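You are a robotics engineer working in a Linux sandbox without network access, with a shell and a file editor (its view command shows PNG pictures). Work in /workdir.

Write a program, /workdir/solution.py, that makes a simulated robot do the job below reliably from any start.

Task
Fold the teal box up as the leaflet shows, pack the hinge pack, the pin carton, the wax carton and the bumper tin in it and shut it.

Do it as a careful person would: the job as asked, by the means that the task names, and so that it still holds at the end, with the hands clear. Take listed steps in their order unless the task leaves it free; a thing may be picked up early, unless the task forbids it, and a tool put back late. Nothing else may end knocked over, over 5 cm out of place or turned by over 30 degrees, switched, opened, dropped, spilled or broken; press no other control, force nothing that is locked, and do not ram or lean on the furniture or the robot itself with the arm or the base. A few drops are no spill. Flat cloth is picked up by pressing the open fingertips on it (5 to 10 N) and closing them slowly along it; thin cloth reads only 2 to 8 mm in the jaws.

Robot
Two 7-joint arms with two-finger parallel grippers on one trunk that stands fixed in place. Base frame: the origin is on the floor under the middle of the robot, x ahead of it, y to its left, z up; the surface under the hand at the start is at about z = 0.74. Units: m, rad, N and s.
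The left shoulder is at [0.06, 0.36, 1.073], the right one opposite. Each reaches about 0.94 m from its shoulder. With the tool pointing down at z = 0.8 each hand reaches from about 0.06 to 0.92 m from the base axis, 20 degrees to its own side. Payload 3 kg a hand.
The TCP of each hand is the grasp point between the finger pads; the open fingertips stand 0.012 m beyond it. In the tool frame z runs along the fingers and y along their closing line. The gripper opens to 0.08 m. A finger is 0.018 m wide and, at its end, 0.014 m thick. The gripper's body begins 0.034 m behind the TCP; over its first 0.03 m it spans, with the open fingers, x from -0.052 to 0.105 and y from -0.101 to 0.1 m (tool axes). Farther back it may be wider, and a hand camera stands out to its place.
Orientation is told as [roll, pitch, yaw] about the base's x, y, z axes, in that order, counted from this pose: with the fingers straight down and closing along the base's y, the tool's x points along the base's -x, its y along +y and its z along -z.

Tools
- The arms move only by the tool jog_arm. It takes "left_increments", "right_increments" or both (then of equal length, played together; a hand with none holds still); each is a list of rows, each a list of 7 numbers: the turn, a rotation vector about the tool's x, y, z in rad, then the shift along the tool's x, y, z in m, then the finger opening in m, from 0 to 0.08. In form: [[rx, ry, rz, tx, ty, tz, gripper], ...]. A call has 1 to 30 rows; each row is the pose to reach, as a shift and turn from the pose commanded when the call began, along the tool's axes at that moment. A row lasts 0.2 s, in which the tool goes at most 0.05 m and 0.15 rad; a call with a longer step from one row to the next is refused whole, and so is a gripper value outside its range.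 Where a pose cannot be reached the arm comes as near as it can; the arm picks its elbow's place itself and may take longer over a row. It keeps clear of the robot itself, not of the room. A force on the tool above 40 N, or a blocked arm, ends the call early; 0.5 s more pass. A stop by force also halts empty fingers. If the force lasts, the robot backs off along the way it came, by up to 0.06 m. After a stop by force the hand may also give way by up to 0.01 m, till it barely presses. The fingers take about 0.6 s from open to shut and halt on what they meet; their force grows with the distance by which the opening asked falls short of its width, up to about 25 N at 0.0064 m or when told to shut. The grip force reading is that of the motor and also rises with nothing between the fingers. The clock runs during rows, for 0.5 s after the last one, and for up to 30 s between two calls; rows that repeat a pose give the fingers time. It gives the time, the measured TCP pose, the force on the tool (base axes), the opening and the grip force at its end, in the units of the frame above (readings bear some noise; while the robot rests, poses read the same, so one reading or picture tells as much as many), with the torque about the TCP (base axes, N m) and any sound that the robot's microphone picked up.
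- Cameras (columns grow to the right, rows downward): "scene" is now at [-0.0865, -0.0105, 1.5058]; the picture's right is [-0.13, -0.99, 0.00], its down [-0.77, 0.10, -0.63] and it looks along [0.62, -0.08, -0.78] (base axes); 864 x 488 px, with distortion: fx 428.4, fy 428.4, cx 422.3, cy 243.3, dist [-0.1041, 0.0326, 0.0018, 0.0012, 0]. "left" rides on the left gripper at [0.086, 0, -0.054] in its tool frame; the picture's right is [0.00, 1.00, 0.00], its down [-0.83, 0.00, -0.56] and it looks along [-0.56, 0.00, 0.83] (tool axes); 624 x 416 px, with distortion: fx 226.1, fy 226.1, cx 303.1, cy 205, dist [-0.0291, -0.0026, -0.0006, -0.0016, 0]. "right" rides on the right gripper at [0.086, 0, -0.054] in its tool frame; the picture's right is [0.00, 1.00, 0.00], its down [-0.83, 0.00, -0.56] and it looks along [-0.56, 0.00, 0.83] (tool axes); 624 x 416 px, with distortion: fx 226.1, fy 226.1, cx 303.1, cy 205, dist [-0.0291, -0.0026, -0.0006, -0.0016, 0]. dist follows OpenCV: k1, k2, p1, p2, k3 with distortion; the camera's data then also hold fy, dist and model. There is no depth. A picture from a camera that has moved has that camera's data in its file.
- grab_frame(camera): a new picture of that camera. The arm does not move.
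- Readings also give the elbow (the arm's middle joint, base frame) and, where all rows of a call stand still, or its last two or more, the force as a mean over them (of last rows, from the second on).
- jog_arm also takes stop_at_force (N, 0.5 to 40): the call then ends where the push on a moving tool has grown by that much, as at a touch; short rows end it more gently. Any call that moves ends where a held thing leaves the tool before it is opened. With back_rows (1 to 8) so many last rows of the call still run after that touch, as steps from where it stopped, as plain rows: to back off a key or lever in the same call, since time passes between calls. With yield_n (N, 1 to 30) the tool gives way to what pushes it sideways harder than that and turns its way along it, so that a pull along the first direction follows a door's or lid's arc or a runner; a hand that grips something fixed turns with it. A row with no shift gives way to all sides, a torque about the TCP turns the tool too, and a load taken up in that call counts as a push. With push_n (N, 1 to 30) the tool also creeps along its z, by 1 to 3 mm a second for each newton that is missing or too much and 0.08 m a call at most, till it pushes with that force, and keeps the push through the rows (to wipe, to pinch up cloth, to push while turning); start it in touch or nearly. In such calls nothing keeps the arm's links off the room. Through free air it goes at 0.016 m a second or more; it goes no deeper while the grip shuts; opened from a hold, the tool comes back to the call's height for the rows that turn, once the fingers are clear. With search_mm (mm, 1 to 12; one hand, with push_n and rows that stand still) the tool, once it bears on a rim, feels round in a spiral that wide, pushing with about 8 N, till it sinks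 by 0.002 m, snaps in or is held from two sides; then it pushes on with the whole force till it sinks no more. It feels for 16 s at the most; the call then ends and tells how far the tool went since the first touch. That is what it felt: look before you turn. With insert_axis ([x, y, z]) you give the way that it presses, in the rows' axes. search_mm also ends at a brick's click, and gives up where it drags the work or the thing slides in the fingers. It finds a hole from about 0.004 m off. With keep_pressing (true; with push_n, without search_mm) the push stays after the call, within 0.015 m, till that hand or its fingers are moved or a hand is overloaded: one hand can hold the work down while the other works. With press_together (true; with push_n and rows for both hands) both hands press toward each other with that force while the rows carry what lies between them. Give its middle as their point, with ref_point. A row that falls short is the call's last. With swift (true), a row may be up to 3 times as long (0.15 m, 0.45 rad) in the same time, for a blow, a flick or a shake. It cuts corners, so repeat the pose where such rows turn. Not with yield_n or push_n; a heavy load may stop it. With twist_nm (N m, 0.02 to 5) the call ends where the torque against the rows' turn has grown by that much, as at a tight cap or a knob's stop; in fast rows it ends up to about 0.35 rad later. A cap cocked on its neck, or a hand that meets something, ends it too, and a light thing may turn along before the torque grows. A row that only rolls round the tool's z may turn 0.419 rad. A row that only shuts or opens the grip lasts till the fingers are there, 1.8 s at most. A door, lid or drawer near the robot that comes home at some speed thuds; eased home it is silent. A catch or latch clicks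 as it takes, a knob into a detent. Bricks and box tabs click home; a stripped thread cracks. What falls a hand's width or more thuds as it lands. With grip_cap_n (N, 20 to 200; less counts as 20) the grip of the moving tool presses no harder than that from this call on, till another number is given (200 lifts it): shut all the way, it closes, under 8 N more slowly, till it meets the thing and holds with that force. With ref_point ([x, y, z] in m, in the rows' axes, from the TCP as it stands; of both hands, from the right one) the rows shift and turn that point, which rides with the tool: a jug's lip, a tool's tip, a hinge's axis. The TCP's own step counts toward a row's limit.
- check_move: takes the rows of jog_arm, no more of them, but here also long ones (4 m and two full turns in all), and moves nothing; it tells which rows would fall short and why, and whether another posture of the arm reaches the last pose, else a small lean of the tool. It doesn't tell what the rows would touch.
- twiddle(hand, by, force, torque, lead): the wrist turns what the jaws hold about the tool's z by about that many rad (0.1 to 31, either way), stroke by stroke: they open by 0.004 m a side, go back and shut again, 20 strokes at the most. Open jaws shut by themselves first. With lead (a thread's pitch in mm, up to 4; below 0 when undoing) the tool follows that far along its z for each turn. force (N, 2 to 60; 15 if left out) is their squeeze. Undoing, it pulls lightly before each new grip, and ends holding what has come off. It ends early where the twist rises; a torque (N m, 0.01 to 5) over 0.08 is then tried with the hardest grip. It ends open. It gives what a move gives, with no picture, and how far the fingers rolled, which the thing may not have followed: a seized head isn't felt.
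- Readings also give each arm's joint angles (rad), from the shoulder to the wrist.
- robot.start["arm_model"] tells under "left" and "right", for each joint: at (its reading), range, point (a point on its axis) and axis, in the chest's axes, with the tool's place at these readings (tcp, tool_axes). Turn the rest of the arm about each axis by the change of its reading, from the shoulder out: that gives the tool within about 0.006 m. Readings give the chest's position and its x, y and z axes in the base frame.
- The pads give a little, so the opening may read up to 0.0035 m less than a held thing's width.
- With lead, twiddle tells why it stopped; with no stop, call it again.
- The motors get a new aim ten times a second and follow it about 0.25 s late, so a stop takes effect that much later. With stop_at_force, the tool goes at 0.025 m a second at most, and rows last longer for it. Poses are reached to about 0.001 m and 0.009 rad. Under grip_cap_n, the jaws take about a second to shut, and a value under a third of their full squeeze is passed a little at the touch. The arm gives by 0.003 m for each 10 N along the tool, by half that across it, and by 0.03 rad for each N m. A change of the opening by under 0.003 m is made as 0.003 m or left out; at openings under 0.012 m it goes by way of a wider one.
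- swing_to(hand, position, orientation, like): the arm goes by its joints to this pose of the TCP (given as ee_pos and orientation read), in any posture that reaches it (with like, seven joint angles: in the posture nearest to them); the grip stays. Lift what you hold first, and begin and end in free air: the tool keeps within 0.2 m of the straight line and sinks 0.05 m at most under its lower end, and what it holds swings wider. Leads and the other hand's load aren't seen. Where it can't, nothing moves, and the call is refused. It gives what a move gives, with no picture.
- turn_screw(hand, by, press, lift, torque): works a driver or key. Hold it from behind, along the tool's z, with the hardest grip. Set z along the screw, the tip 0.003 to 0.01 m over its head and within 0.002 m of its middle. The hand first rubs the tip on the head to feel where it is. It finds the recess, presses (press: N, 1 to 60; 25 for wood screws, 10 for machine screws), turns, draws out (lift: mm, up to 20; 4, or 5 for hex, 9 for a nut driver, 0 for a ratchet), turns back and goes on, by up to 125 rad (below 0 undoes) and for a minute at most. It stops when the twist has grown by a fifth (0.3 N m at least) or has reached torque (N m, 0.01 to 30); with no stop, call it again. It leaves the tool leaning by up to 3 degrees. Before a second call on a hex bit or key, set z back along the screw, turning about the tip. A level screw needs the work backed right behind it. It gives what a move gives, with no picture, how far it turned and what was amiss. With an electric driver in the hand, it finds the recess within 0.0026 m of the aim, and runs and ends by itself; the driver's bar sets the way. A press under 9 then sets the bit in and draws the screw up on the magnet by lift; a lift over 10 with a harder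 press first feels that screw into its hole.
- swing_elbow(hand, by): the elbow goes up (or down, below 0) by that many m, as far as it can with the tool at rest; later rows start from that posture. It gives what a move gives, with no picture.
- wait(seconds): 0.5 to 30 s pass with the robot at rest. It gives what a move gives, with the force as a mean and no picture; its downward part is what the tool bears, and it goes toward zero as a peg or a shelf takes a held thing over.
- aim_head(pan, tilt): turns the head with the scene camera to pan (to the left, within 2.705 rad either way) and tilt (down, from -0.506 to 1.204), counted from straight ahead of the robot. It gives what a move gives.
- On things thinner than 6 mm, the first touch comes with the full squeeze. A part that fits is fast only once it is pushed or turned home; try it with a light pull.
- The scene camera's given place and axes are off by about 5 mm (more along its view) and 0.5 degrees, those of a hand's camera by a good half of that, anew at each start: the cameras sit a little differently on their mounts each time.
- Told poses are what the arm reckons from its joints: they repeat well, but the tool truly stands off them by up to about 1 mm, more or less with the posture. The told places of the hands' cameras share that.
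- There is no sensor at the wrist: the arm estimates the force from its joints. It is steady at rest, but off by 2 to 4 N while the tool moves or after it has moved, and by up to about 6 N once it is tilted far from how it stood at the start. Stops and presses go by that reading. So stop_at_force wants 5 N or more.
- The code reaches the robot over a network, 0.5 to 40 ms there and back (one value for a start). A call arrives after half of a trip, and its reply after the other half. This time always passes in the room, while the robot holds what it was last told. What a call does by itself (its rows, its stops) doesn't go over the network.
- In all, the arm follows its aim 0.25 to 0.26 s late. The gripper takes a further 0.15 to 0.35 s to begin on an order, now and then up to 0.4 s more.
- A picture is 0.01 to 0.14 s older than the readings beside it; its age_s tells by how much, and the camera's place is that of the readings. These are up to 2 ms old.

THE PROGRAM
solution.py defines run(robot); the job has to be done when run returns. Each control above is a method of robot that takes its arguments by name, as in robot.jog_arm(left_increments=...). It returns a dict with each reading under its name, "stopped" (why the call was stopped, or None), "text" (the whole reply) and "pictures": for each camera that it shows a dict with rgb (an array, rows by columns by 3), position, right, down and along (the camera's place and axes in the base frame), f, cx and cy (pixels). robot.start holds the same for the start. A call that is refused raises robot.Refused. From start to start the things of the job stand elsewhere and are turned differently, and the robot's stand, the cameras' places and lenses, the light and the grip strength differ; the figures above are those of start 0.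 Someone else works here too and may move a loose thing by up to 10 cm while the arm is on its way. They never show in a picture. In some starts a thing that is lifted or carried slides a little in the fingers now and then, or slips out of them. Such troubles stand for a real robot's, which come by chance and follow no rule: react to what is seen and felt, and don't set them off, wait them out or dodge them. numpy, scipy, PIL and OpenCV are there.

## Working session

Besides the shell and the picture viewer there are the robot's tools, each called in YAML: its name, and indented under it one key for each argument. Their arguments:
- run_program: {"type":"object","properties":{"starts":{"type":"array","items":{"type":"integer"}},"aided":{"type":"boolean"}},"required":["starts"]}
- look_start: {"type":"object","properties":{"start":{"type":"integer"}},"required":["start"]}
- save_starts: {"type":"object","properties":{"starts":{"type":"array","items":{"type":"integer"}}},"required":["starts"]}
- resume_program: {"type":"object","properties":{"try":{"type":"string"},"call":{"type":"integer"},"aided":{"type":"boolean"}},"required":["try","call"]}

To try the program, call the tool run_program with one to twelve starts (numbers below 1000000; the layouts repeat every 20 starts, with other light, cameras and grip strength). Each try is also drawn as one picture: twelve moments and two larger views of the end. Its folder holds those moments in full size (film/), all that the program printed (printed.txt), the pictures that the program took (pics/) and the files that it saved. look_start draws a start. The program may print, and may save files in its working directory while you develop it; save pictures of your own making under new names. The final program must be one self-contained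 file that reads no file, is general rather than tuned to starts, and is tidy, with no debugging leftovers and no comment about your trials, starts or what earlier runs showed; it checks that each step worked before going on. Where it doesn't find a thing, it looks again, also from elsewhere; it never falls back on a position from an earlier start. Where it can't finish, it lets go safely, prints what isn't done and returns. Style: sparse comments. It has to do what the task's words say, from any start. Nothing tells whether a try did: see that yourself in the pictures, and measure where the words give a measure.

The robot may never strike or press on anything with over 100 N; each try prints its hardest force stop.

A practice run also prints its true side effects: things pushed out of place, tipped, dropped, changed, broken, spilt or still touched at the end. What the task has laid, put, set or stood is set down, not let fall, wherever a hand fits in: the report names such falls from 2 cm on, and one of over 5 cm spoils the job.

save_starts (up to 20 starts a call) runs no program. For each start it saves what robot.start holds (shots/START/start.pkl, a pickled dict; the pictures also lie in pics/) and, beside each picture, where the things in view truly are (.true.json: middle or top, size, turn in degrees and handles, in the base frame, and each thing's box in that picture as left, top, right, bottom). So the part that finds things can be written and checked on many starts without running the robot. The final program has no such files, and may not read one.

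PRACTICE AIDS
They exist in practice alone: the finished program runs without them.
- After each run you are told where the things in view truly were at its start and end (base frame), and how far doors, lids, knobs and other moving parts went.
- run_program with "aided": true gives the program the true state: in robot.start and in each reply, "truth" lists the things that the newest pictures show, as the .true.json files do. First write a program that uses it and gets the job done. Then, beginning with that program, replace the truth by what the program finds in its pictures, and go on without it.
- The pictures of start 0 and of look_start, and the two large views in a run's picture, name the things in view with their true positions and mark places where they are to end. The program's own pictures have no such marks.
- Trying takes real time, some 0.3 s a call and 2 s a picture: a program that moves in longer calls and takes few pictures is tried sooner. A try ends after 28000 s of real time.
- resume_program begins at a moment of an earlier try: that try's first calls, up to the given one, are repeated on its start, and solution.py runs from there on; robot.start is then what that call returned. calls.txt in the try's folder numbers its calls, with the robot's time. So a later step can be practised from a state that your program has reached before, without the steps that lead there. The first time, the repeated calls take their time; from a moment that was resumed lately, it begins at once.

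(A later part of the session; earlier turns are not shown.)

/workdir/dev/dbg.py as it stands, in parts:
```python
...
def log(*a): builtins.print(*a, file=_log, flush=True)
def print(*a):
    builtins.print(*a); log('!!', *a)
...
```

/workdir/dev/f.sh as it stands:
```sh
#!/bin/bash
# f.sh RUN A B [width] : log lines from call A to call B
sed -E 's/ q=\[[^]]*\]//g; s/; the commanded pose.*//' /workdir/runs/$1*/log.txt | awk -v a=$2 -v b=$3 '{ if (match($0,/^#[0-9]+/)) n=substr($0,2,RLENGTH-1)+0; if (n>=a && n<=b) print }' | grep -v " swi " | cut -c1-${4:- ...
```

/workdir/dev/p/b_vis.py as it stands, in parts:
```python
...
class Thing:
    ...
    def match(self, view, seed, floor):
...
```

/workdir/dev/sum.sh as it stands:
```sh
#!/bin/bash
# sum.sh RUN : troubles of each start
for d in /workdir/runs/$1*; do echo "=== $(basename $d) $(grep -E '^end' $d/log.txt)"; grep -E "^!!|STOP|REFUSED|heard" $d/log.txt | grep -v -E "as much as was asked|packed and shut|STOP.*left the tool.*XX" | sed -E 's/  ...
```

```bash
cd /workdir && dev/f.sh 073_start112 401 478 150 | grep -E "^--|==|see|STOP|!!" | cut -c1-150
```

```text
   see bumper tin right [ 0.4228 -0.3199  0.    ] 1.08 true [0.423, -0.322, 0.817] 88.0 1
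== locate #408 est [ 0.4565 -0.2782  0.74  ] yaw -0.7 found 0.68 err [-0.  2.  0.] dyaw -0.7 tilt 0 back=38/36 flap=50 e-+=89/87 w-=89/90 e++=89/87 w+
-- put bumper tin right yaw=89 [ 0.422  -0.3208  0.74  ] 0.075 0.003
   see bumper tin right [ 0.4223 -0.3195  0.    ] 1.18 true [0.423, -0.322, 0.753] 88.0 0
   see pin carton right [ 0.4922 -0.3141 88.    ] 1.05 true [0.492, -0.316, 0.753] -91.0 0
   see wax carton right [ 0.4175 -0.2505 90.    ] 0.94 true [0.419, -0.25, 0.752] -91.0 0
   see hinge pack scene None 0.00 true [0.583, -0.244, 0.75] -91.0 0
== locate #418 est [ 0.4573 -0.2778  0.74  ] yaw -0.5 found 0.82 err [0. 2. 0.] dyaw -0.5 tilt 0 back=38 flap=50/50 e-+=89 w-=89 e++=89 w+=94
-- take hinge pack right c=1.5 yaw=90 lean=0 op=0.068 [ 0.5817 -0.2437 90.    ]
   see hinge pack right [ 0.5814 -0.2433 90.    ] 0.96 true [0.583, -0.244, 0.75] -91.0 0
   see hinge pack right [ 0.5819 -0.2426 88.    ] 1.01 true [0.583, -0.244, 0.75] -91.0 0
   see hinge pack right [ 0.4946 -0.2431 89.    ] 0.83 true [0.493, -0.244, 0.816] -91.0 0
-- put hinge pack right yaw=90 [ 0.4916 -0.2421  0.74  ] 0.075 0.003
   see hinge pack right [ 0.4927 -0.2435 90.    ] 0.94 true [0.494, -0.244, 0.75] -90.0 0
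   see pin carton right [ 0.4051 -0.3158 90.    ] 1.09 true [0.407, -0.317, 0.753] -91.0 0
   see wax carton scene [ 0.3359 -0.2491 92.    ] 0.85 true [0.333, -0.251, 0.752] -91.0 0
== locate #440 est [ 0.3724 -0.2779  0.74  ] yaw -0.6 found 0.74 err [0. 2. 0.] dyaw -0.6 tilt 0 back=38 flap=50/50 e-+=89 w-=89 e++=89 w+=94
-- nudge (<<run_path>.Thing object at 0x7fce7ad63490>,)
   see wax carton left [ 0.3338 -0.2493 90.    ] 1.02 true [0.333, -0.251, 0.752] -91.0 0
   see wax carton left [ 0.3333 -0.2484 90.    ] 1.06 true [0.333, -0.251, 0.752] -91.0 0
#447 t=857 jog L p=[ 0.333 -0.248  0.773] F=[0. 1. 1.] g=0.0000/33 STOP stopped in row 16 (left hand): the force on the tool changed by as much as was
#449 t=859 jog L p=[ 0.334 -0.26   0.773] F=[ 0. -1.  2.] g=0.0000/34 STOP stopped in row 4 (left hand): the force on the tool changed by as much as w
   see wax carton scene [ 0.3366 -0.2574 88.    ] 0.84 true [0.334, -0.257, 0.752] -91.0 0
== locate #455 est [ 0.3724 -0.2803  0.74  ] yaw -0.5 found 0.74 err [0. 3. 0.] dyaw -0.5 tilt 0 back=38 flap=50/50 e-+=89 w-=89 e++=89 w+=94
-- nudge (<<run_path>.Thing object at 0x7fce7ad63490>,)
   see wax carton left [ 0.334  -0.2563 90.    ] 1.02 true [0.334, -0.257, 0.752] -91.0 0
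   see wax carton left [ 0.3338 -0.255  90.    ] 1.06 true [0.334, -0.257, 0.752] -91.0 0
#462 t=882 jog L p=[ 0.334 -0.255  0.773] F=[-1.  0.  0.] g=0.0000/34 STOP stopped in row 16 (left hand): the force on the tool changed by as much as 
#464 t=884 jog L p=[ 0.334 -0.26   0.773] F=[-0.  0.  3.] g=0.0000/33 STOP stopped in row 3 (left hand): the force on the tool changed by as much as w
   see wax carton scene [ 0.3363 -0.2592 90.    ] 0.85 true [0.334, -0.259, 0.752] -91.0 0
== locate #470 est [ 0.3725 -0.2856  0.74  ] yaw -0.4 found 0.76 err [1. 2. 0.] dyaw -0.4 tilt 0 back=38 flap=50/50 e-+=89 w-=89 e++=89/87 w+=94
-- nudge (<<run_path>.Thing object at 0x7fce7ad63490>,)
   see wax carton left [ 0.334  -0.2575 90.    ] 1.01 true [0.334, -0.259, 0.752] -91.0 0
   see wax carton left [ 0.3331 -0.2573 90.    ] 1.06 true [0.334, -0.259, 0.752] -91.0 0
#477 t=907 jog L p=[ 0.333 -0.258  0.773] F=[-2.  1.  2.] g=0.0000/31 STOP stopped in row 15 (left hand): the force on the tool changed by as much as 
```

```bash
cd /workdir && sed -n '396,530p' runs/073_start128/log.txt | grep -E "^--|==|see|STOP|!!|####" | cut -c1-150; grep -n "^#7[0-9] " runs/073_start128/log.txt | cut -c1-330; ls runs/073_start128/pics | tail -5
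```

```text
== locate #359 est [ 0.4586 -0.2056  0.74  ] yaw -0.5 found 0.75 err [-0.  1.  1.] dyaw -0.5 tilt 0 back=37/36 flap=53 e-+=89/88 w-=90 e++=88/88 w+=88
######## pack at call 359 t=741 cpu 7
-- settle_tray ()
   see hinge pack scene [  0.7467   0.1765 107.    ] 0.94 true [0.744, 0.178, 0.75] 111.0 0
   see bumper tin scene [ 0.7649 -0.064   0.    ] 1.14 true [0.762, -0.063, 0.75] 142.0 0
   see pin carton scene None 0.00 true [0.698, 0.022, 0.75] 3.0 0
   see wax carton scene [ 0.7328 -0.1544 88.    ] 0.80 true [0.735, -0.154, 0.749] -90.0 0
== locate #364 est [ 0.4599 -0.2055  0.74  ] yaw -0.4 found 0.76 err [1. 2. 1.] dyaw -0.4 tilt 0 back=38 flap=52/50 e-+=89 w-=90/92 e++=88 w+=88
-- take wax carton right c=0.0 yaw=88 lean=0 op=0.050 [ 0.7252 -0.153  88.    ]
   see wax carton right [ 0.7341 -0.1538 90.    ] 0.96 true [0.735, -0.154, 0.749] -90.0 0
   see wax carton right [ 0.7341 -0.1526 90.    ] 1.00 true [0.735, -0.154, 0.749] -90.0 0
   see wax carton right [  0.4076  -0.1711 109.    ] 0.77 true [0.422, -0.177, 0.816] -90.0 0
== locate #376 est [ 0.4584 -0.2056  0.74  ] yaw -0.7 found 0.60 err [-1.  1.  1.] dyaw -0.7 tilt 0 back=39/36 lid=-3 flap=51 e-+=89/88 w-=90/92 e++=8
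-- put wax carton right yaw=89 [ 0.4207 -0.1812  0.74  ] 0.075 0.003
#378 t=767 jog R p=[ 0.42  -0.181  0.763] F=[ 0.  1. -2.] g=0.0270/18 q=[ 0.4  0.4  0.1  2.7 -0.2  0.1 -1. ] STOP stopped in row 7 (right hand): the f
   see wax carton right [ 0.4194 -0.1814 90.    ] 0.98 true [0.42, -0.182, 0.752] -91.0 0
   see hinge pack scene [  0.7467   0.1765 109.    ] 0.94 true [0.744, 0.178, 0.75] 111.0 0
   see bumper tin scene [ 0.7649 -0.0638  0.    ] 1.13 true [0.762, -0.063, 0.75] 142.0 0
   see pin carton scene [  0.4226  -0.1843 109.    ] 0.50 true [0.698, 0.022, 0.75] 3.0 0
== locate #386 est [ 0.4601 -0.2054  0.74  ] yaw -0.3 found 0.76 err [1. 2. 1.] dyaw -0.3 tilt 0 back=38 lid=-3/-1 flap=52/50 e-+=89 w-=90/92 e++=88 w
-- take bumper tin right c=0.0 yaw=75 lean=0 op=0.066 [ 0.7553 -0.0619  0.    ]
   see bumper tin right [ 0.7617 -0.0616  0.    ] 1.22 true [0.762, -0.063, 0.75] 142.0 0
   see bumper tin right [ 0.7614 -0.061   0.    ] 1.16 true [0.762, -0.063, 0.75] 142.0 0
   see bumper tin right [ 0.4244 -0.2501  0.    ] 1.10 true [0.426, -0.25, 0.817] 157.0 0
== locate #398 est [ 0.4585 -0.2059  0.74  ] yaw -0.5 found 0.60 err [-1.  1.  1.] dyaw -0.5 tilt 0 back=39/36 lid=-4 flap=51 e-+=89/88 w-=90 e++=88/8
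-- put bumper tin right yaw=89 [ 0.4241 -0.2486  0.74  ] 0.075 0.003
   see bumper tin right [ 0.4234 -0.2488  0.    ] 1.20 true [0.424, -0.251, 0.753] 157.0 0
   see wax carton right [ 0.4192 -0.1817 90.    ] 0.97 true [0.42, -0.182, 0.752] -91.0 0
   see hinge pack scene [  0.7465   0.1764 107.    ] 0.94 true [0.744, 0.178, 0.75] 111.0 0
   see pin carton scene [  0.4227  -0.1851 105.    ] 0.58 true [0.698, 0.022, 0.75] 3.0 0
== locate #408 est [ 0.4599 -0.2053  0.74  ] yaw -0.3 found 0.76 err [1. 2. 1.] dyaw -0.3 tilt 0 back=39 lid=-3/-1 flap=52/50 e-+=89 w-=90/92 e++=88 w
-- take hinge pack left c=1.8 yaw=-70 lean=10 op=0.068 [  0.7376   0.1788 110.    ]
   see hinge pack left [  0.7455   0.1758 112.    ] 0.94 true [0.744, 0.178, 0.75] 111.0 0
   see hinge pack left [  0.7447   0.1762 110.    ] 0.97 true [0.744, 0.178, 0.75] 111.0 0
-- put hinge pack left yaw=90 [ 0.736  0.176 90.   ] 0.075 0
   see hinge pack scene [ 0.7382  0.175  96.    ] 0.94 true [0.736, 0.176, 0.75] -89.0 0
   see pin carton scene [  0.4221  -0.1852 105.    ] 0.45 true [0.698, 0.022, 0.75] 3.0 0
== locate #427 est [ 0.4601 -0.2052  0.74  ] yaw -0.4 found 0.74 err [1. 2. 1.] dyaw -0.4 tilt 0 back=38 lid=-3/-1 flap=52/50 e-+=89 w-=90/92 e++=88 w
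-- take hinge pack left c=0.4 yaw=90 lean=0 op=0.068 [ 0.736  0.176 90.   ]
   see hinge pack left [ 0.7364  0.1752 92.    ] 0.93 true [0.736, 0.176, 0.75] -89.0 0
   see hinge pack left [ 0.7361  0.176  92.    ] 1.01 true [0.736, 0.176, 0.75] -89.0 0
   see hinge pack left [ 0.491  -0.1732 79.    ] 0.93 true [0.495, -0.168, 0.963] 89.0 0
== locate #440 est [ 0.459  -0.2077  0.74  ] yaw -0.8 found 0.63 err [ 0. -1.  1.] dyaw -0.8 tilt 0 back=38/36 lid=-3/-1 flap=51/50 e-+=89/88 w-=90/92
-- put hinge pack left yaw=-91 [ 0.4935 -0.1722  0.74  ] 0.22 0.003
   see hinge pack left [ 0.4945 -0.1712 90.    ] 0.92 true [0.494, -0.17, 0.753] 89.0 0
   see bumper tin left [ 0.4245 -0.2519  0.    ] 1.21 true [0.424, -0.251, 0.753] 157.0 0
   see wax carton left [ 0.421  -0.1834 88.    ] 1.04 true [0.42, -0.182, 0.752] -91.0 0
   see pin carton scene [  0.4225  -0.1853 105.    ] 0.56 true [0.698, 0.022, 0.75] 3.0 0
== locate #450 est [ 0.4599 -0.2054  0.74  ] yaw -0.4 found 0.74 err [1. 2. 1.] dyaw -0.4 tilt 0 back=38 lid=-3/-1 flap=52/50 e-+=89 w-=90/92 e++=88 w
-- nudge (<<run_path>.Thing object at 0x7fe0a590ccd0>,)
!! Trouble in the step "pack the things": the pin carton is not where it was
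-- let_go ()
######## pack at call 459 t=888 cpu 9
== locate #463 est [ 0.4586 -0.2054  0.74  ] yaw -0.5 found 0.72 err [-0.  2.  1.] dyaw -0.5 tilt 0 back=39/36 lid=-4/-1 flap=53 e-+=89/88 w-=90 e++=8
-- settle_tray ()
   see hinge pack right [ 0.4936 -0.1689 88.    ] 0.95 true [0.494, -0.17, 0.753] 89.0 0
   see bumper tin right [ 0.4232 -0.2488  0.    ] 1.23 true [0.424, -0.251, 0.753] 157.0 0
   see wax carton right [ 0.4199 -0.1813 90.    ] 1.04 true [0.42, -0.182, 0.752] -91.0 0
   see pin carton scene [  0.4226  -0.1851 107.    ] 0.60 true [0.698, 0.022, 0.75] 3.0 0
== locate #468 est [ 0.4601 -0.2053  0.74  ] yaw -0.4 found 0.73 err [1. 2. 1.] dyaw -0.4 tilt 0 back=38 lid=-3/-1 flap=52/50 e-+=89 w-=90/92 e++=88 w
-- nudge (<<run_path>.Thing object at 0x7fe0a590ccd0>,)
102:#70 t=111 swi L p=[0.387 0.067 1.07 ] F=[ 0.  1. -0.] g=0.0800/0 q=[ 0.7 -0.3  0.   2.4  0.   1.  -0.8]  
103:#71 t=112 jog L p=[0.388 0.067 0.952] F=[ 1.  1. -1.] g=0.0800/0 q=[ 0.6 -0.1  0.1  2.6  0.   0.7 -0.4]  
104:#72 t=115 swi R p=[ 0.478 -0.127  1.071] F=[-0.  2. -1.] g=0.0796/0 q=[ 0.4 -0.2  0.1  2.3  0.   1.   0.5]  
105:#73 t=116 jog R p=[ 0.478 -0.127  0.953] F=[ 0. -1. -1.] g=0.0796/0 q=[0.4 0.1 0.1 2.2 0.  1.1 0.1]  
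106:#74 t=119 jog L p=[0.387 0.067 0.765] F=[ 0.  1. -0.] g=0.0800/0 q=[ 0.7  0.4  0.1  2.6 -0.1  0.2 -0.3] R p=[ 0.478 -0.127  0.766] F=[-1.  2.  0.] g=0.0796/0 q=[ 0.4  0.5  0.1  2.2 -0.   0.7  0.1]  
107:#75 t=120 jog L p=[0.388 0.068 0.755] F=[-1.  2.  6.] g=0.0800/0 q=[ 0.7  0.4  0.   2.5 -0.1  0.2 -0.3] R p=[ 0.478 -0.127  0.757] F=[-0. -1.  5.] g=0.0796/0 q=[ 0.4  0.5  0.1  2.2 -0.   0.6  0.1]  
108:#76 t=123 jog L p=[0.41  0.051 0.756] F=[-0. -0. -1.] g=0.0800/0 q=[ 0.6  0.5  0.1  2.5 -0.1  0.2 -0.5] R p=[ 0.472 -0.154  0.757] F=[-2.  1. -1.] g=0.0796/0 q=[0.4 0.5 0.  2.3 0.  0.6 0.1] STOP stopped in row 10 (left hand): the force on the tool passed its limit at 40 N (the readings are from after the 
109:#77 t=124 jog L p=[0.41  0.052 0.786] F=[ 0.  0. -2.] g=0.0800/0 q=[ 0.6  0.4  0.1  2.5 -0.1  0.3 -0.5] R p=[ 0.472 -0.154  0.788] F=[ 1.  0. -1.] g=0.0796/0 q=[0.4 0.4 0.  2.3 0.  0.7 0.1]  
110:#78 t=126 jog L p=[0.41  0.052 1.12 ] F=[ 0.  1. -1.] g=0.0800/0 q=[ 0.6 -0.3  0.1  2.2  0.   1.2 -0.6]  
111:#79 t=128 swi L p=[0.42 0.3  1.12] F=[ 0.  1. -2.] g=0.0800/0 q=[ 0.2 -0.6  0.   2.5  0.   1.2  0.2]  
762_scene.png
763_scene.json
763_scene.png
766_left.json
766_left.png
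```

```bash
cd /workdir && awk '{ if (match($0,/^#[0-9]+/)) n=substr($0,2,RLENGTH-1)+0; if ((n>=419 && n<=440) || (n>=501 && n<=527)) print }' runs/073_start112/log.txt | cut -c1-260; ls runs/073_start112/pics | awk -F_ '$1>=418 && $1<=440' | grep png
```

```text
#419 t=815 swi R p=[ 0.582 -0.244  1.07 ] F=[ 1.  2. -2.] g=0.0800/0 q=[ 0.2 -0.   0.1  2.1  0.   1.1 -1.4]  
#420 t=816 jog R p=[ 0.581 -0.245  0.952] F=[ 2.  0. -1.] g=0.0678/0 q=[ 0.2  0.1  0.1  2.3 -0.   0.8 -1.3]  
   see hinge pack right [ 0.5814 -0.2433 90.    ] 0.96 true [0.583, -0.244, 0.75] -91.0 0
#422 t=818 jog R p=[ 0.582 -0.243  0.822] F=[ 1. -0. -2.] g=0.0678/0 q=[ 0.2  0.4  0.   2.3 -0.   0.5 -1.3]  
   see hinge pack right [ 0.5819 -0.2426 88.    ] 1.01 true [0.583, -0.244, 0.75] -91.0 0
#424 t=819 jog R p=[ 0.582 -0.242  0.822] F=[-0. -0. -1.] g=0.0678/0 q=[ 0.2  0.4  0.   2.3 -0.   0.5 -1.3]  
#425 t=822 jog R p=[ 0.582 -0.243  0.76 ] F=[ 1.  1. -0.] g=0.0678/0 q=[ 0.2  0.6  0.   2.2 -0.   0.4 -1.3]  
#426 t=829 jog R p=[ 0.582 -0.243  0.761] F=[ 1.  0. -1.] g=0.0480/21 q=[ 0.2  0.6  0.   2.2 -0.   0.4 -1.3]  
#427 t=830 jog R p=[ 0.581 -0.243  0.776] F=[ 1.  0. -5.] g=0.0480/22 q=[ 0.2  0.5  0.   2.3 -0.   0.4 -1.3]  
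#428 t=833 jog R p=[ 0.491 -0.242  0.826] F=[ 3.  0. -5.] g=0.0480/21 q=[ 0.2  0.2  0.   2.6 -0.   0.3 -1.3]  
   see hinge pack right [ 0.4946 -0.2431 89.    ] 0.83 true [0.493, -0.244, 0.816] -91.0 0
-- put hinge pack right yaw=90 [ 0.4916 -0.2421  0.74  ] 0.075 0.003
#431 t=835 jog R p=[ 0.492 -0.242  0.79 ] F=[ 1. -0. -2.] g=0.0480/21 q=[ 0.2  0.3  0.   2.6 -0.   0.3 -1.3]  
#432 t=837 jog R p=[ 0.491 -0.242  0.763] F=[-0.  0. -1.] g=0.0480/20 q=[ 0.3  0.4  0.   2.5 -0.   0.2 -1.3]  
#433 t=838 jog R p=[ 0.491 -0.242  0.763] F=[-0.  1. -1.] g=0.0520/0 q=[ 0.3  0.4  0.   2.5 -0.   0.2 -1.3]  
#434 t=839 jog R p=[ 0.491 -0.242  0.812] F=[ 1. -1. -2.] g=0.0520/0 q=[ 0.2  0.3  0.   2.6 -0.   0.3 -1.3]  
#435 t=840 jog R p=[ 0.491 -0.242  0.952] F=[ 2. -0. -2.] g=0.0800/0 q=[ 0.2 -0.1  0.   2.5  0.   0.7 -1.3]  
   see hinge pack right [ 0.4927 -0.2435 90.    ] 0.94 true [0.494, -0.244, 0.75] -90.0 0
   see pin carton right [ 0.4051 -0.3158 90.    ] 1.09 true [0.407, -0.317, 0.753] -91.0 0
#437 t=842 jog R p=[ 0.491 -0.242  1.08 ] F=[ 2. -1. -2.] g=0.0800/0 q=[ 0.2 -0.3  0.   2.4  0.   1.1 -1.3]  
#438 t=844 swi R p=[ 0.42 -0.52  1.08] F=[ 2.  1. -1.] g=0.0800/0 q=[-0.5 -0.5  0.1  2.5  0.1  1.1 -0.5]  
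   see wax carton scene [ 0.3359 -0.2491 92.    ] 0.85 true [0.333, -0.251, 0.752] -91.0 0
== locate #440 est [ 0.3724 -0.2779  0.74  ] yaw -0.6 found 0.74 err [0. 2. 0.] dyaw -0.6 tilt 0 back=38 flap=50/50 e-+=89 w-=89 e++=89 w+=94
-- nudge (<<run_path>.Thing object at 0x7fce7ad63490>,)
#501 t=950 swi R p=[ 0.366 -0.244  1.07 ] F=[ 2. -1. -2.] g=0.0800/0 q=[ 0.6 -0.7 -0.3  2.7 -0.2  1.1 -1. ]  
#502 t=952 jog R p=[ 0.366 -0.244  0.952] F=[ 1.  1. -0.] g=0.0640/0 q=[ 0.6 -0.5 -0.3  2.9 -0.2  0.7 -1.1]  
   see wax carton right [ 0.3622 -0.2426 90.    ] 1.01 true [0.363, -0.245, 0.752] -90.0 0
#504 t=953 jog R p=[ 0.362 -0.243  0.822] F=[ 1. -1. -0.] g=0.0490/0 q=[ 0.7 -0.  -0.4  3.  -0.   0.2 -1.2]  
   see wax carton right [ 0.3619 -0.2415 90.    ] 1.04 true [0.363, -0.245, 0.752] -90.0 0
#506 t=954 jog R p=[ 0.362 -0.242  0.822] F=[ 1. -2. -1.] g=0.0490/0 q=[ 0.7 -0.  -0.4  3.  -0.   0.2 -1.2]  
#507 t=957 jog R p=[ 0.362 -0.242  0.76 ] F=[ 1. -1. -1.] g=0.0490/0 q=[ 0.5  0.3  0.   2.9  0.5 -0.  -1.6]  
#508 t=961 jog R p=[ 0.362 -0.242  0.76 ] F=[ 1. -1. -1.] g=0.0269/21 q=[ 0.5  0.3  0.   2.9  0.5 -0.  -1.6]  
#509 t=962 jog R p=[ 0.362 -0.242  0.777] F=[ 1.  0. -3.] g=0.0269/21 q=[ 0.6  0.2 -0.1  2.9  0.4  0.  -1.5]  
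#510 t=965 jog R p=[ 0.337 -0.261  0.827] F=[ 1.  1. -0.] g=0.0269/21 q=[ 1.  -0.1 -0.7  3.  -0.4  0.2 -0.9]  
   see wax carton right [  0.329   -0.2569 101.    ] 0.86 true [0.337, -0.264, 0.819] -91.0 0
== locate #512 est [ 0.3737 -0.2903  0.74  ] yaw -0.8 found 0.58 err [-0.  2.  0.] dyaw -0.8 tilt 0 back=38/36 flap=49 e-+=89/87 w-=89/90 e++=89/87 w+=94
-- put wax carton right yaw=89 [ 0.3361 -0.2649  0.74  ] 0.075 0.003
#513 t=967 jog R p=[ 0.336 -0.265  0.812] F=[ 1. -1. -1.] g=0.0269/21 q=[ 1.5 -0.  -1.3  3.  -0.4  0.1 -1. ]  ['right hand out of reach, approached as far as the arm can: row 2 (row 2: joint 4 at its end (1 is at the shoulder); short by 0.004 m and 0.0 rad)']
!! Trouble in the step "pack the things": a hand fell short of its pose
-- let_go ()
#515 t=971 jog R p=[ 0.336 -0.265  0.76 ] F=[ 0.  1. -2.] g=0.0269/20 q=[ 2.8 -0.3 -2.8  2.8 -1.4  0.1 -0.1]  
#516 t=973 jog R p=[ 0.336 -0.265  0.76 ] F=[ 1.  1. -1.] g=0.0410/0 q=[ 2.8 -0.3 -2.8  2.8 -1.4  0.1 -0.1]  
#517 t=974 jog R p=[ 0.336 -0.265  0.789] F=[ 1.  0. -2.] g=0.0410/0 q=[ 2.5 -0.2 -2.5  2.9 -1.   0.1 -0.5]  ["right hand out of reach, approached as far as the arm can: row 2 (row 2: the arm would meet the robot's body; short by 0.006 m and 0.0 rad)"]
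#518 t=975 jog R p=[ 0.336 -0.265  0.789] F=[ 2.  0. -2.] g=0.0410/0 q=[ 2.5 -0.2 -2.5  2.9 -1.   0.1 -0.5]  ["right hand out of reach, approached as far as the arm can: row 1 (row 1: the arm would meet the robot's body; short by 0.034 m and 0.0 rad)"]
######## pack at call 518 t=975 cpu 12
-- settle_tray ()
#519 t=975 jog R p=[ 0.336 -0.265  0.789] F=[ 2.  0. -2.] g=0.0410/0 q=[ 2.5 -0.2 -2.5  2.9 -1.   0.1 -0.5]  ["right hand out of reach, approached as far as the arm can: row 1 (row 1: the arm would meet the robot's body; short by 0.034 m and 0.0 rad)"]
!! Trouble in the step "pack the things": a hand fell short of its pose
-- let_go ()
#521 t=978 jog R p=[ 0.336 -0.265  0.789] F=[ 1.  0. -2.] g=0.0549/0 q=[ 2.5 -0.2 -2.5  2.9 -1.   0.1 -0.5]  
#522 t=981 jog R p=[ 0.336 -0.265  0.807] F=[ 1. -0. -2.] g=0.0549/0 q=[ 2.2 -0.  -2.   3.  -0.3  0.1 -1.1]  ['right hand out of reach, approached as far as the arm can: row 2 (row 2: joint 4 at its end (1 is at the shoulder); short by 0.017 m and 0.0 rad)']
#523 t=982 jog R p=[ 0.337 -0.265  0.808] F=[ 1. -0. -2.] g=0.0549/0 q=[ 2.1 -0.  -1.9  3.  -0.2  0.1 -1.1]  ['right hand out of reach, approached as far as the arm can: row 1 (row 1: joint 4 at its end (1 is at the shoulder); short by 0.036 m and 0.0 rad)']
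######## pack at call 523 t=982 cpu 12
-- settle_tray ()
#524 t=983 jog R p=[ 0.337 -0.265  0.808] F=[ 0.  0. -2.] g=0.0549/0 q=[ 2.1 -0.  -1.9  3.  -0.2  0.1 -1.1]  ['right hand out of reach, approached as far as the arm can: row 1 (row 1: joint 4 at its end (1 is at the shoulder); short by 0.037 m and 0.0 rad)']
!! Trouble in the step "pack the things": a hand fell short of its pose
-- let_go ()
#526 t=986 jog R p=[ 0.337 -0.265  0.808] F=[ 1.  0. -2.] g=0.0690/0 q=[ 2.1 -0.  -1.9  3.  -0.2  0.1 -1.1]  
#527 t=987 jog R p=[ 0.337 -0.265  0.808] F=[ 0.  0. -2.] g=0.0690/0 q=[ 2.1 -0.  -1.9  3.  -0.2  0.1 -1.1]  ['right hand out of reach, approached as far as the arm can: row 1 (row 1: joint 4 at its end (1 is at the shoulder); short by 0.017 m and 0.0 rad)']
425_scene.png
426_right.png
427_right.png
430_scene.png
432_right.png
434_scene.png
437_right.png
439_right.png
```

```bash
cd /workdir && cat > /tmp/fp.py <<'E'
import re,glob,sys,numpy as np,collections
out=collections.defaultdict(list); W=collections.defaultdict(list)
for f in sorted(glob.glob('runs/0[6-9]*/log.txt')):
    last=None
    for l in open(f):
        m=re.match(r'\s+see (\w+ \w+) (\w+) \[([^\]]*)\] ([\d.]+) true \[([^\]]*)\]',l)
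        if m:
            p=np.array(m[3].split(),float);t=np.array(m[5].split(','),float)
            d=np.hypot(*(p-t)[:2])
            out[(m[1],m[2]=='scene',d>0.03)].append((float(m[4]),f.split('/')[1]))
        m=re.match(r'-- take (\w+ \w+)',l)
        if m: last=m[1]
        m=re.search(r'g=(0\.0[2-5]\d+)/(1[5-9]|2\d)',l)
        if m and last: W[last].append(float(m[1])); 
        if l.startswith('-- put') or l.startswith('!!'): last=None
for k,v in sorted(out.items()):
    s=np.array([a for a,_ in v]); print(k,len(v),np.round(np.percentile(s,[0,5,50,95,100]),2), sorted({b for a,b in v if a>0.45})[:8] if k[2] else '')
for k,v in W.items(): print(k,len(v),np.percentile(v,[0,2,10,50,90,98,100]))
E
python /tmp/fp.py
```

```text
('bumper tin', False, np.False_) 171 [0.71 1.04 1.18 1.25 1.27] 
('bumper tin', True, np.False_) 215 [0.99 1.01 1.11 1.17 1.17] 
('hinge pack', False, np.False_) 173 [0.8  0.86 0.96 1.02 1.06] 
('hinge pack', True, np.False_) 198 [0.42 0.73 0.84 0.94 0.94] 
('pin carton', False, np.False_) 165 [0.84 0.89 1.05 1.11 1.12] 
('pin carton', True, np.False_) 221 [0.64 0.78 0.92 0.98 1.06] 
('pin carton', True, np.True_) 19 [0.45 0.49 0.6  0.62 0.62] ['073_start128']
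('wax carton', False, np.False_) 189 [0.71 0.79 0.98 1.05 1.07] 
('wax carton', True, np.False_) 211 [0.3  0.6  0.75 0.92 0.96] 
('wax carton', True, np.True_) 2 [0.68 0.68 0.68 0.68 0.68] ['073_start129']
wax carton 86 [0.0266  0.0266  0.02675 0.027   0.027   0.0272  0.0272 ]
pin carton 80 [0.0367 0.0367 0.0369 0.037  0.0372 0.0373 0.0373]
hinge pack 83 [0.045  0.045  0.0451 0.0451 0.0455 0.048  0.048 ]
bumper tin 80 [0.0418 0.0418 0.0421 0.0422 0.0426 0.0427 0.0427]
```

```bash
cd /workdir && grep -n -B12 -A8 "see wax carton scene .* 0.68" runs/073_start129/log.txt | sed -E 's/ q=\[[^]]*\]//g' | cut -c1-170 | head -60; for s in 129 130 113 117; do dev/sum.sh 073_start$s 150; done
```

```text
4-#3 t=5 swi R p=[ 0.42 -0.52  1.08] F=[-1.  0. -0.] g=0.0800/0  
5-   see hinge pack left [ 0.6461 -0.2484 35.    ] 0.96 true [0.643, -0.247, 0.75] -147.0 0
6-   see bumper tin left [0.7276 0.0069 0.    ] 1.19 true [0.723, 0.008, 0.75] 169.0 0
7-   see pin carton left [  0.5955  -0.1116 105.    ] 1.00 true [0.59, -0.11, 0.753] 105.0 0
8-   see wax carton left [ 0.6906 -0.1248  5.    ] 0.90 true [0.689, -0.125, 0.749] -175.0 0
9-   see hinge pack right [ 0.6462 -0.2464 30.    ] 0.88 true [0.643, -0.247, 0.75] -147.0 0
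10-   see bumper tin right [0.7255 0.0086 0.    ] 0.96 true [0.723, 0.008, 0.75] 169.0 0
11-   see pin carton right [  0.5948  -0.1086 107.    ] 0.95 true [0.59, -0.11, 0.753] 105.0 0
12-   see wax carton right [ 0.6901 -0.1264  7.    ] 0.85 true [0.689, -0.125, 0.749] -175.0 0
13-   see hinge pack scene [ 0.6462 -0.2467 30.    ] 0.86 true [0.643, -0.247, 0.75] -147.0 0
14-   see bumper tin scene [0.7281 0.008  0.    ] 1.16 true [0.723, 0.008, 0.75] 169.0 0
15-   see pin carton scene [  0.5942  -0.1095 112.    ] 0.84 true [0.59, -0.11, 0.753] 105.0 0
16:   see wax carton scene [  0.6408  -0.1219 171.    ] 0.68 true [0.689, -0.125, 0.749] -175.0 0
17-== survey #5 est [ 0.399  -0.2379  0.74  ] yaw -28.8 found 0.93 err [3. 0. 1.] dyaw 0.2 tilt 0
18-bench 0.21423289492168296 -0.43974738973874683 0.14800000000000002
19-######## fold_sides at call 5 t=6 cpu 1
20--- slide_blank ()
21-== locate #6 est [ 0.3989 -0.2378  0.74  ] yaw -28.8 found 0.93 err [3. 0. 1.] dyaw 0.2 tilt 0
22-   see hinge pack scene [ 0.6465 -0.2469 33.    ] 0.87 true [0.643, -0.247, 0.75] -147.0 0
23-   see bumper tin scene [0.7279 0.0077 0.    ] 1.16 true [0.723, 0.008, 0.75] 169.0 0
24-   see pin carton scene [  0.5944  -0.1095 103.    ] 0.84 true [0.59, -0.11, 0.753] 105.0 0
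25:   see wax carton scene [  0.6406  -0.1218 171.    ] 0.68 true [0.689, -0.125, 0.749] -175.0 0
26--- take hinge pack right c=0.1 yaw=30 lean=0 op=0.068 [ 0.6462 -0.2464 30.    ]
27-#8 t=9 swi R p=[ 0.647 -0.246  1.07 ] F=[-2. -1.  0.] g=0.0800/0  
28-#9 t=10 jog R p=[ 0.646 -0.247  0.953] F=[-2. -1. -1.] g=0.0679/0  
29-   see hinge pack right [ 0.646  -0.2442 33.    ] 0.97 true [0.643, -0.247, 0.75] -147.0 0
30-#11 t=12 jog R p=[ 0.646 -0.244  0.822] F=[-1. -1. -1.] g=0.0679/0  
31-   see hinge pack right [ 0.645  -0.2437 33.    ] 1.01 true [0.643, -0.247, 0.75] -147.0 0
32-#13 t=12 jog R p=[ 0.645 -0.243  0.822] F=[-1. -0. -1.] g=0.0679/0  
33-#14 t=16 jog R p=[ 0.645 -0.244  0.76 ] F=[-1. -1.  0.] g=0.0679/0  
--
37--- put hinge pack right yaw=90 [ 0.712 -0.244 90.   ] 0.045 0
38-#18 t=24 jog R p=[ 0.712 -0.244  0.79 ] F=[-1. -0. -0.] g=0.0452/20  
39-#19 t=26 jog R p=[ 0.712 -0.244  0.76 ] F=[-2. -1. -1.] g=0.0452/20  
40-#20 t=28 jog R p=[ 0.712 -0.244  0.76 ] F=[-2. -2.  0.] g=0.0522/0  
41-#21 t=29 jog R p=[ 0.711 -0.244  0.812] F=[-2. -0. -1.] g=0.0522/0  
42-#22 t=30 jog R p=[ 0.711 -0.244  0.952] F=[-1. -1. -1.] g=0.0800/0  
43-#23 t=32 jog R p=[ 0.712 -0.244  1.08 ] F=[-1. -0. -1.] g=0.0800/0  
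44-#24 t=34 swi R p=[ 0.42 -0.52  1.08] F=[-1. -1. -1.] g=0.0800/0  
45-== locate #25 est [ 0.3989 -0.238   0.74  ] yaw -28.8 found 0.94 err [ 3. -0.  1.] dyaw 0.2 tilt 0
46-   see hinge pack scene [ 0.7168 -0.2477 85.    ] 0.85 true [0.713, -0.248, 0.75] -90.0 0
47-   see bumper tin scene [0.728  0.0078 0.    ] 1.16 true [0.723, 0.008, 0.75] 169.0 0
48-   see pin carton scene [  0.5943  -0.1093 109.    ] 0.83 true [0.59, -0.11, 0.753] 105.0 0
49:   see wax carton scene [ 0.6891 -0.1231  3.    ] 0.70 true [0.689, -0.125, 0.749] -175.0 0
50--- take wax carton right c=0.1 yaw=3 lean=0 op=0.050 [ 0.6891 -0.1231  3.    ]
51-#27 t=37 swi R p=[ 0.689 -0.124  1.07 ] F=[-1. -1. -1.] g=0.0800/0  
52-#28 t=38 jog R p=[ 0.689 -0.124  0.952] F=[-1. -2. -0.] g=0.0641/0  
53-   see wax carton right [ 0.6949 -0.1224  5.    ] 0.98 true [0.689, -0.125, 0.749] -175.0 0
54-#30 t=41 jog R p=[ 0.695 -0.122  0.822] F=[-1. -0. -1.] g=0.0490/0  
55-   see wax carton right [ 0.6925 -0.1236  5.    ] 1.03 true [0.689, -0.125, 0.749] -175.0 0
56-#32 t=42 jog R p=[ 0.692 -0.124  0.822] F=[-0.  0. -1.] g=0.0490/0  
57-#33 t=45 jog R p=[ 0.693 -0.124  0.76 ] F=[-2. -1.  0.] g=0.0490/0  
=== 073_start129 end t 1172.5 cpu 14.381395274
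#38 t=56 jog R p=[ 0.714 -0.124  0.77 ] F=[-2. -0. -1.] g=0.0177/0 STOP stopped in row 8 (right hand): the held thing left the tool 
!! Clearing the table: stopped in row 8 (right hand): the held thing left the tool
#55 t=80 jog R p=[ 0.587 -0.104  0.777] F=[-0. -0. -2.] g=0.0325/0 STOP stopped in row 2 (right hand): the held thing left the tool 
!! Clearing the table: stopped in row 2 (right hand): the held thing left the tool
#206 t=337 jog R p=[ 0.479 -0.363  0.995] F=[-1. -2.  2.] g=0.0000/30 STOP stopped in row 4 (right hand): the held thing left the tool 
!! Trouble in the step "fold the sides up": stopped in row 4 (right hand): the held thing left the tool
#378 t=732 jog R p=[ 0.514 -0.392  0.77 ] F=[-1.  0. -0.] g=0.0093/42 STOP stopped in row 4 (right hand): the held thing left the tool 
#388 t=748 jog R p=[ 0.514 -0.392  0.758] F=[-10.   3.  24.] g=0.0093/13  ['heard: click, click']
=== 073_start130 end t 964.6 cpu 11.919158095
#259 t=539 jog R p=[ 0.51  -0.393  0.77 ] F=[-1.  2. -1.] g=0.0137/0 STOP stopped in row 4 (right hand): the held thing left the tool 
#265 t=548 jog R p=[ 0.511 -0.392  0.759] F=[-7.  0. 22.] g=0.0094/15  ['heard: click, click']
=== 073_start113 end t 950.9 cpu 12.084225486
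#243 t=505 jog R p=[ 0.512 -0.393  0.77 ] F=[-2.  0.  2.] g=0.0106/25 STOP stopped in row 4 (right hand): the held thing left the tool 
#249 t=514 jog R p=[ 0.512 -0.393  0.76 ] F=[-12.   3.  27.] g=0.0095/24  ['heard: click, click']
#273 t=553 jog R p=[ 0.5   -0.303  1.038] F=[-2.  1. -4.] g=0.0000/30 STOP stopped in row 5 (right hand): the held thing left the tool ['heard: thud']
!! Trouble in the step "fold the wings and the flap": stopped in row 5 (right hand): the held thing left the tool
=== 073_start117 end t 921.2 cpu 11.684205912
#216 t=466 jog R p=[ 0.511 -0.389  0.771] F=[0. 0. 1.] g=0.0092/35 STOP stopped in row 4 (right hand): the held thing left the tool 
#222 t=475 jog R p=[ 0.511 -0.39   0.76 ] F=[-8. -1. 25.] g=0.0094/23  ['heard: click, click']
```

```bash
cd /workdir && sed -n '20,175p' runs/073_start128/log.txt | grep -E "^== locate|jog L.* R p=|^--" | sed -E 's/; the commanded.*//; s/ g=[^ ]*//g' | cut -c1-330; grep -h "passed its limit" runs/0[5-9]*/log.txt | sed -E 's/ g=[^ ]*//g' | cut -c1-420
```

```text
-- slide_blank ()
== locate #7 est [ 0.4841 -0.0518  0.74  ] yaw 38.4 found 0.99 err [-6.  1.  0.] dyaw -0.6 tilt 0
-- take wax carton right c=0.1 yaw=140 lean=0 op=0.050 [  0.6006   0.1536 140.    ]
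-- put wax carton right yaw=90 [ 0.736 -0.16  90.   ] 0.045 0
== locate #26 est [ 0.4842 -0.0518  0.74  ] yaw 38.4 found 0.99 err [-6.  1.  0.] dyaw -0.6 tilt 0
#32 t=46 jog L p=[0.348 0.12  0.764] F=[-1.  0. -1.] q=[ 0.7  0.3 -0.   2.8  0.   0.1 -0.2] R p=[ 0.484 -0.046  0.766] F=[-1.  2.  1.] q=[ 0.6  0.6  0.   2.1 -0.   0.7 -0. ]  
#33 t=47 jog L p=[0.348 0.12  0.755] F=[-0.  2.  5.] q=[ 0.7  0.3 -0.   2.7  0.   0.1 -0.2] R p=[ 0.483 -0.046  0.757] F=[-1.  1.  4.] q=[ 0.6  0.6  0.   2.1 -0.   0.7 -0. ]  
#34 t=50 jog L p=[0.366 0.107 0.756] F=[ 2. -0.  2.] q=[ 0.7  0.4  0.   2.7 -0.   0.1 -0.3] R p=[ 0.48  -0.076  0.757] F=[-2.  0.  4.] q=[0.6 0.6 0.  2.1 0.  0.7 0. ] STOP stopped in row 10 (left hand): the force on the tool changed by as much as was asked
#35 t=51 jog L p=[0.366 0.107 0.783] F=[-1. -0. -3.] q=[ 0.7  0.3  0.   2.7 -0.   0.2 -0.3] R p=[ 0.48  -0.075  0.785] F=[ 1.  1. -2.] q=[0.6 0.5 0.  2.2 0.  0.7 0.1]  
== locate #40 est [ 0.4833 -0.0708  0.74  ] yaw 35.0 found 0.99 err [-6.  1. -1.] dyaw 0.0 tilt 0
#46 t=70 jog L p=[0.357 0.109 0.764] F=[ 0.  1. -1.] q=[ 0.7  0.3 -0.   2.7  0.   0.1 -0.3] R p=[ 0.483 -0.065  0.766] F=[ 2.  1. -1.] q=[ 0.6  0.6  0.   2.1 -0.   0.7  0. ]  
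#47 t=71 jog L p=[0.357 0.109 0.756] F=[-1.  1.  4.] q=[ 0.7  0.4 -0.   2.7  0.   0.1 -0.3] R p=[ 0.483 -0.065  0.757] F=[-1.  0.  3.] q=[ 0.6  0.6  0.   2.1 -0.   0.7  0. ]  
#48 t=73 jog L p=[0.366 0.102 0.756] F=[0. 1. 3.] q=[ 0.7  0.4  0.   2.7 -0.   0.1 -0.3] R p=[ 0.481 -0.08   0.757] F=[1. 0. 3.] q=[ 0.6  0.6  0.   2.1 -0.   0.7  0. ] STOP stopped in row 6 (left hand): the force on the tool changed by as much as was asked
#49 t=74 jog L p=[0.366 0.102 0.784] F=[ 1.  0. -1.] q=[ 0.7  0.3  0.   2.7 -0.   0.2 -0.3] R p=[ 0.48  -0.079  0.785] F=[ 1. -1. -2.] q=[0.6 0.5 0.  2.2 0.  0.7 0. ]  
== locate #54 est [ 0.4823 -0.0806  0.74  ] yaw 33.3 found 0.99 err [-6.  1. -1.] dyaw -0.7 tilt 0
#60 t=94 jog L p=[0.362 0.104 0.764] F=[-0. -0.  0.] q=[ 0.7  0.3  0.   2.7 -0.   0.1 -0.3] R p=[ 0.482 -0.075  0.765] F=[ 1.  2. -2.] q=[ 0.6  0.6  0.   2.1 -0.   0.7  0. ]  
#61 t=95 jog L p=[0.362 0.104 0.756] F=[-2.  2.  5.] q=[ 0.7  0.4  0.   2.7 -0.   0.1 -0.3] R p=[ 0.482 -0.075  0.757] F=[-2.  1.  3.] q=[ 0.6  0.6  0.   2.1 -0.   0.7  0. ]  
#62 t=99 jog L p=[0.413 0.059 0.756] F=[-4.  4.  6.] q=[ 0.6  0.5  0.1  2.5 -0.2  0.2 -0.5] R p=[ 0.469 -0.149  0.758] F=[1. 2. 2.] q=[0.5 0.5 0.  2.3 0.1 0.6 0.1]  
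#63 t=100 jog L p=[0.413 0.059 0.783] F=[ 0. -1. -1.] q=[ 0.6  0.4  0.1  2.5 -0.1  0.3 -0.5] R p=[ 0.468 -0.15   0.785] F=[ 1.  0. -2.] q=[0.5 0.4 0.  2.3 0.1 0.7 0.1]  
== locate #68 est [ 0.4772 -0.1333  0.74  ] yaw 24.2 found 1.00 err [-6.  1. -1.] dyaw 0.2 tilt 0
#74 t=119 jog L p=[0.387 0.067 0.765] F=[ 0.  1. -0.] q=[ 0.7  0.4  0.1  2.6 -0.1  0.2 -0.3] R p=[ 0.478 -0.127  0.766] F=[-1.  2.  0.] q=[ 0.4  0.5  0.1  2.2 -0.   0.7  0.1]  
#75 t=120 jog L p=[0.388 0.068 0.755] F=[-1.  2.  6.] q=[ 0.7  0.4  0.   2.5 -0.1  0.2 -0.3] R p=[ 0.478 -0.127  0.757] F=[-0. -1.  5.] q=[ 0.4  0.5  0.1  2.2 -0.   0.6  0.1]  
#76 t=123 jog L p=[0.41  0.051 0.756] F=[-0. -0. -1.] q=[ 0.6  0.5  0.1  2.5 -0.1  0.2 -0.5] R p=[ 0.472 -0.154  0.757] F=[-2.  1. -1.] q=[0.4 0.5 0.  2.3 0.  0.6 0.1] STOP stopped in row 10 (left hand): the force on the tool passed its limit at 40 N (the readings are from after the 
#77 t=124 jog L p=[0.41  0.052 0.786] F=[ 0.  0. -2.] q=[ 0.6  0.4  0.1  2.5 -0.1  0.3 -0.5] R p=[ 0.472 -0.154  0.788] F=[ 1.  0. -1.] q=[0.4 0.4 0.  2.3 0.  0.7 0.1]  
== locate #82 est [ 0.4733 -0.1536  0.74  ] yaw 20.3 found 1.00 err [-7.  0. -1.] dyaw -0.7 tilt 0
#88 t=142 jog L p=[0.397 0.053 0.764] F=[ 0.  1. -1.] q=[ 0.7  0.4  0.   2.5 -0.1  0.2 -0.4] R p=[ 0.474 -0.148  0.766] F=[1. 2. 0.] q=[ 0.4  0.5  0.1  2.3 -0.   0.6  0.1]  
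#89 t=143 jog L p=[0.397 0.052 0.756] F=[-0.  1.  3.] q=[ 0.7  0.4  0.   2.5 -0.1  0.2 -0.4] R p=[ 0.475 -0.148  0.757] F=[-1. -1.  2.] q=[ 0.4  0.5  0.1  2.3 -0.   0.6  0.1]  
#90 t=148 jog L p=[0.463 0.004 0.756] F=[-3.  4.  7.] q=[ 0.6  0.6  0.1  2.2 -0.2  0.4 -0.8] R p=[ 0.456 -0.211  0.757] F=[2. 3. 4.] q=[0.3 0.4 0.1 2.4 0.1 0.5 0.3]  
#91 t=149 jog L p=[0.463 0.004 0.783] F=[ 0.  2. -1.] q=[ 0.6  0.5  0.1  2.2 -0.2  0.4 -0.8] R p=[ 0.456 -0.211  0.784] F=[-1.  2. -2.] q=[0.3 0.3 0.1 2.5 0.1 0.6 0.3]  
== locate #96 est [ 0.4644 -0.2001  0.74  ] yaw 9.4 found 1.00 err [-7.  1. -1.] dyaw -0.6 tilt 0
#102 t=166 jog L p=[0.429 0.017 0.764] F=[-0.  1. -1.] q=[ 0.7  0.5  0.   2.3 -0.   0.3 -0.6] R p=[ 0.466 -0.194  0.765] F=[-2.  2.  0.] q=[ 0.2  0.4  0.1  2.4 -0.   0.6  0.2]  
#103 t=168 jog L p=[0.429 0.016 0.756] F=[-1.  2.  4.] q=[ 0.7  0.5  0.   2.3 -0.   0.3 -0.6] R p=[ 0.467 -0.194  0.757] F=[-3.  0.  5.] q=[ 0.2  0.5  0.1  2.4 -0.   0.6  0.2]  
#104 t=171 jog L p=[0.462 0.009 0.756] F=[-3.  1.  5.] q=[ 0.6  0.6  0.1  2.2 -0.1  0.3 -0.8] R p=[ 0.456 -0.206  0.757] F=[2. 2. 2.] q=[0.2 0.4 0.1 2.4 0.1 0.5 0.3]  
#105 t=172 jog L p=[0.463 0.009 0.784] F=[ 1.  1. -2.] q=[ 0.6  0.5  0.1  2.3 -0.1  0.4 -0.8] R p=[ 0.456 -0.206  0.784] F=[ 1. -0. -2.] q=[0.2 0.3 0.1 2.5 0.1 0.6 0.3]  
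== locate #110 est [ 0.4592 -0.2079  0.74  ] yaw 4.8 found 1.00 err [-7.  1. -1.] dyaw -0.2 tilt 0
== locate #130 est [ 0.4661 -0.2088  0.74  ] yaw 4.8 found 1.00 err [ 0.  0. -0.] dyaw -0.2 tilt 0
-- fold_aloft (('side', -1), 0.04)
#417 t=809 jog L p=[0.46  0.099 0.79 ] F=[ 0.  0. -0.] q=[ 0.6  0.4 -0.2  2.4  1.7  0.8 -1.2] STOP stopped in row 5 (left hand): the force on the tool passed its limit at 140 N (the readings are from after the 
!! Trouble in the step "shut the lid": stopped in row 5 (left hand): the force on the tool passed its limit at 140 N (the readings are from after the stop); the commanded pose is now the measured one
#431 t=830 jog L p=[0.459 0.099 0.789] F=[-0. -0.  3.] q=[ 0.5  0.4 -0.1  2.4  1.7  0.8 -1.2] STOP stopped in row 5 (left hand): the force on the tool passed its limit at 202 N (the readings are from after the 
!! Trouble in the step "shut the lid": stopped in row 5 (left hand): the force on the tool passed its limit at 202 N (the readings are from after the stop); the commanded pose is now the measured one
#427 t=821 jog L p=[ 0.465 -0.163  0.881] F=[ 2. -0.  2.] q=[ 0.9  0.5  0.   2.   1.5  0.4 -0.5] STOP stopped in row 7 (left hand): the force on the tool passed its limit at 49 N (the readings are from after the  
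!! Trouble in the step "shut the lid": stopped in row 7 (left hand): the force on the tool passed its limit at 49 N (the readings are from after the stop); the commanded pose is now the measured one
#53 t=76 jog L p=[ 0.504 -0.079  0.755] F=[-1. -0.  1.] q=[ 0.8  0.7  0.   1.9 -0.   0.5 -1. ] R p=[ 0.437 -0.351  0.755] F=[-0. -0.  0.] q=[ 0.   0.4  0.   2.7 -0.   0.1 -1.3] STOP stopped in row 12 (right hand): the force on the tool passed its limit at 40 N (the readings are from after th 
!! Trouble in the step "fold the sides up": stopped in row 12 (right hand): the force on the tool passed its limit at 40 N (the readings are from after the stop); the commanded pose is now the measured one
#72 t=105 jog L p=[ 0.487 -0.102  0.755] F=[-1. -2.  2.] q=[ 0.8  0.7  0.   1.9 -0.   0.5 -0.9] R p=[ 0.439 -0.378  0.755] F=[ 1.  1. -1.] q=[-0.   0.4 -0.   2.7  0.1  0.1 -1.5] STOP stopped in row 10 (right hand): the force on the tool passed its limit at 40 N (the readings are from after th 
!! Trouble in the step "fold the sides up": stopped in row 10 (right hand): the force on the tool passed its limit at 40 N (the readings are from after the stop); the commanded pose is now the measured one
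#91 t=133 jog L p=[ 0.475 -0.119  0.755] F=[-1.  1.  2.] q=[ 0.8  0.8  0.   1.8 -0.   0.5 -0.8] R p=[ 0.444 -0.398  0.755] F=[1. 0. 1.] q=[-0.1  0.4 -0.   2.7  0.   0.1 -1.6] STOP stopped in row 9 (right hand): the force on the tool passed its limit at 40 N (the readings are from after the 
!! Trouble in the step "fold the sides up": stopped in row 9 (right hand): the force on the tool passed its limit at 40 N (the readings are from after the stop); the commanded pose is now the measured one
#298 t=609 jog R p=[ 0.49  -0.293  0.808] F=[-1. -3.  4.] q=[ 0.1  0.3  0.   2.5  1.   0.5 -0.9] STOP stopped in row 7 (right hand): the force on the tool passed its limit at 42 N (the readings are from after the 
!! Trouble in the step "roll the front wall in": stopped in row 7 (right hand): the force on the tool passed its limit at 42 N (the readings are from after the stop); the commanded pose is now the measured one
#351 t=711 jog R p=[ 0.489 -0.352  0.692] F=[-2. -2. -2.] q=[-0.4  1.1 -0.   1.9  1.1  1.7 -1.4] STOP stopped in row 18 (right hand): the force on the tool passed its limit at 64 N (the readings are from after th 
!! Trouble in the step "roll the front wall in": stopped in row 18 (right hand): the force on the tool passed its limit at 64 N (the readings are from after the stop); the commanded pose is now the measured one
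#13 t=80 jog L p=[ 0.487 -0.1    0.755] F=[ 0. -0.  3.] q=[ 0.8  0.7  0.   1.9  0.   0.5 -0.9] R p=[ 0.442 -0.377  0.755] F=[1. 0. 0.] q=[-0.1  0.4  0.   2.7 -0.1  0.1 -1.4] STOP stopped in row 2 (right hand): the force on the tool passed its limit at 40 N (the readings are from after the 
stopped in row 2 (right hand): the force on the tool passed its limit at 40 N (the readings are from after the stop); the commanded pose is now the measured one
#113 t=183 jog L p=[ 0.488 -0.065  0.755] F=[-2.  0.  2.] q=[ 0.8  0.7  0.   2.  -0.   0.5 -1. ] R p=[ 0.447 -0.276  0.755] F=[-2.  0. -1.] q=[ 0.2  0.4  0.   2.7  0.   0.1 -1.2] STOP stopped in row 17 (right hand): the force on the tool passed its limit at 40 N (the readings are from after th 
#128 t=201 jog L p=[ 0.441 -0.065  0.755] F=[0. 1. 1.] q=[ 0.8  0.6  0.   2.1 -0.1  0.4 -0.8] R p=[ 0.42  -0.279  0.755] F=[-0. -0.  2.] q=[ 0.3  0.3 -0.   2.8  0.1  0.  -1.4] STOP stopped in row 4 (right hand): the force on the tool passed its limit at 40 N (the readings are from after the 
#375 t=739 jog R p=[ 0.491 -0.361  0.786] F=[-0. -0.  2.] q=[-0.1  0.3  0.1  2.6 -0.1  0.2  0.1] STOP stopped in row 4 (right hand): the force on the tool passed its limit at 54 N (the readings are from after the 
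#76 t=123 jog L p=[0.41  0.051 0.756] F=[-0. -0. -1.] q=[ 0.6  0.5  0.1  2.5 -0.1  0.2 -0.5] R p=[ 0.472 -0.154  0.757] F=[-2.  1. -1.] q=[0.4 0.5 0.  2.3 0.  0.6 0.1] STOP stopped in row 10 (left hand): the force on the tool passed its limit at 40 N (the readings are from after the 
```

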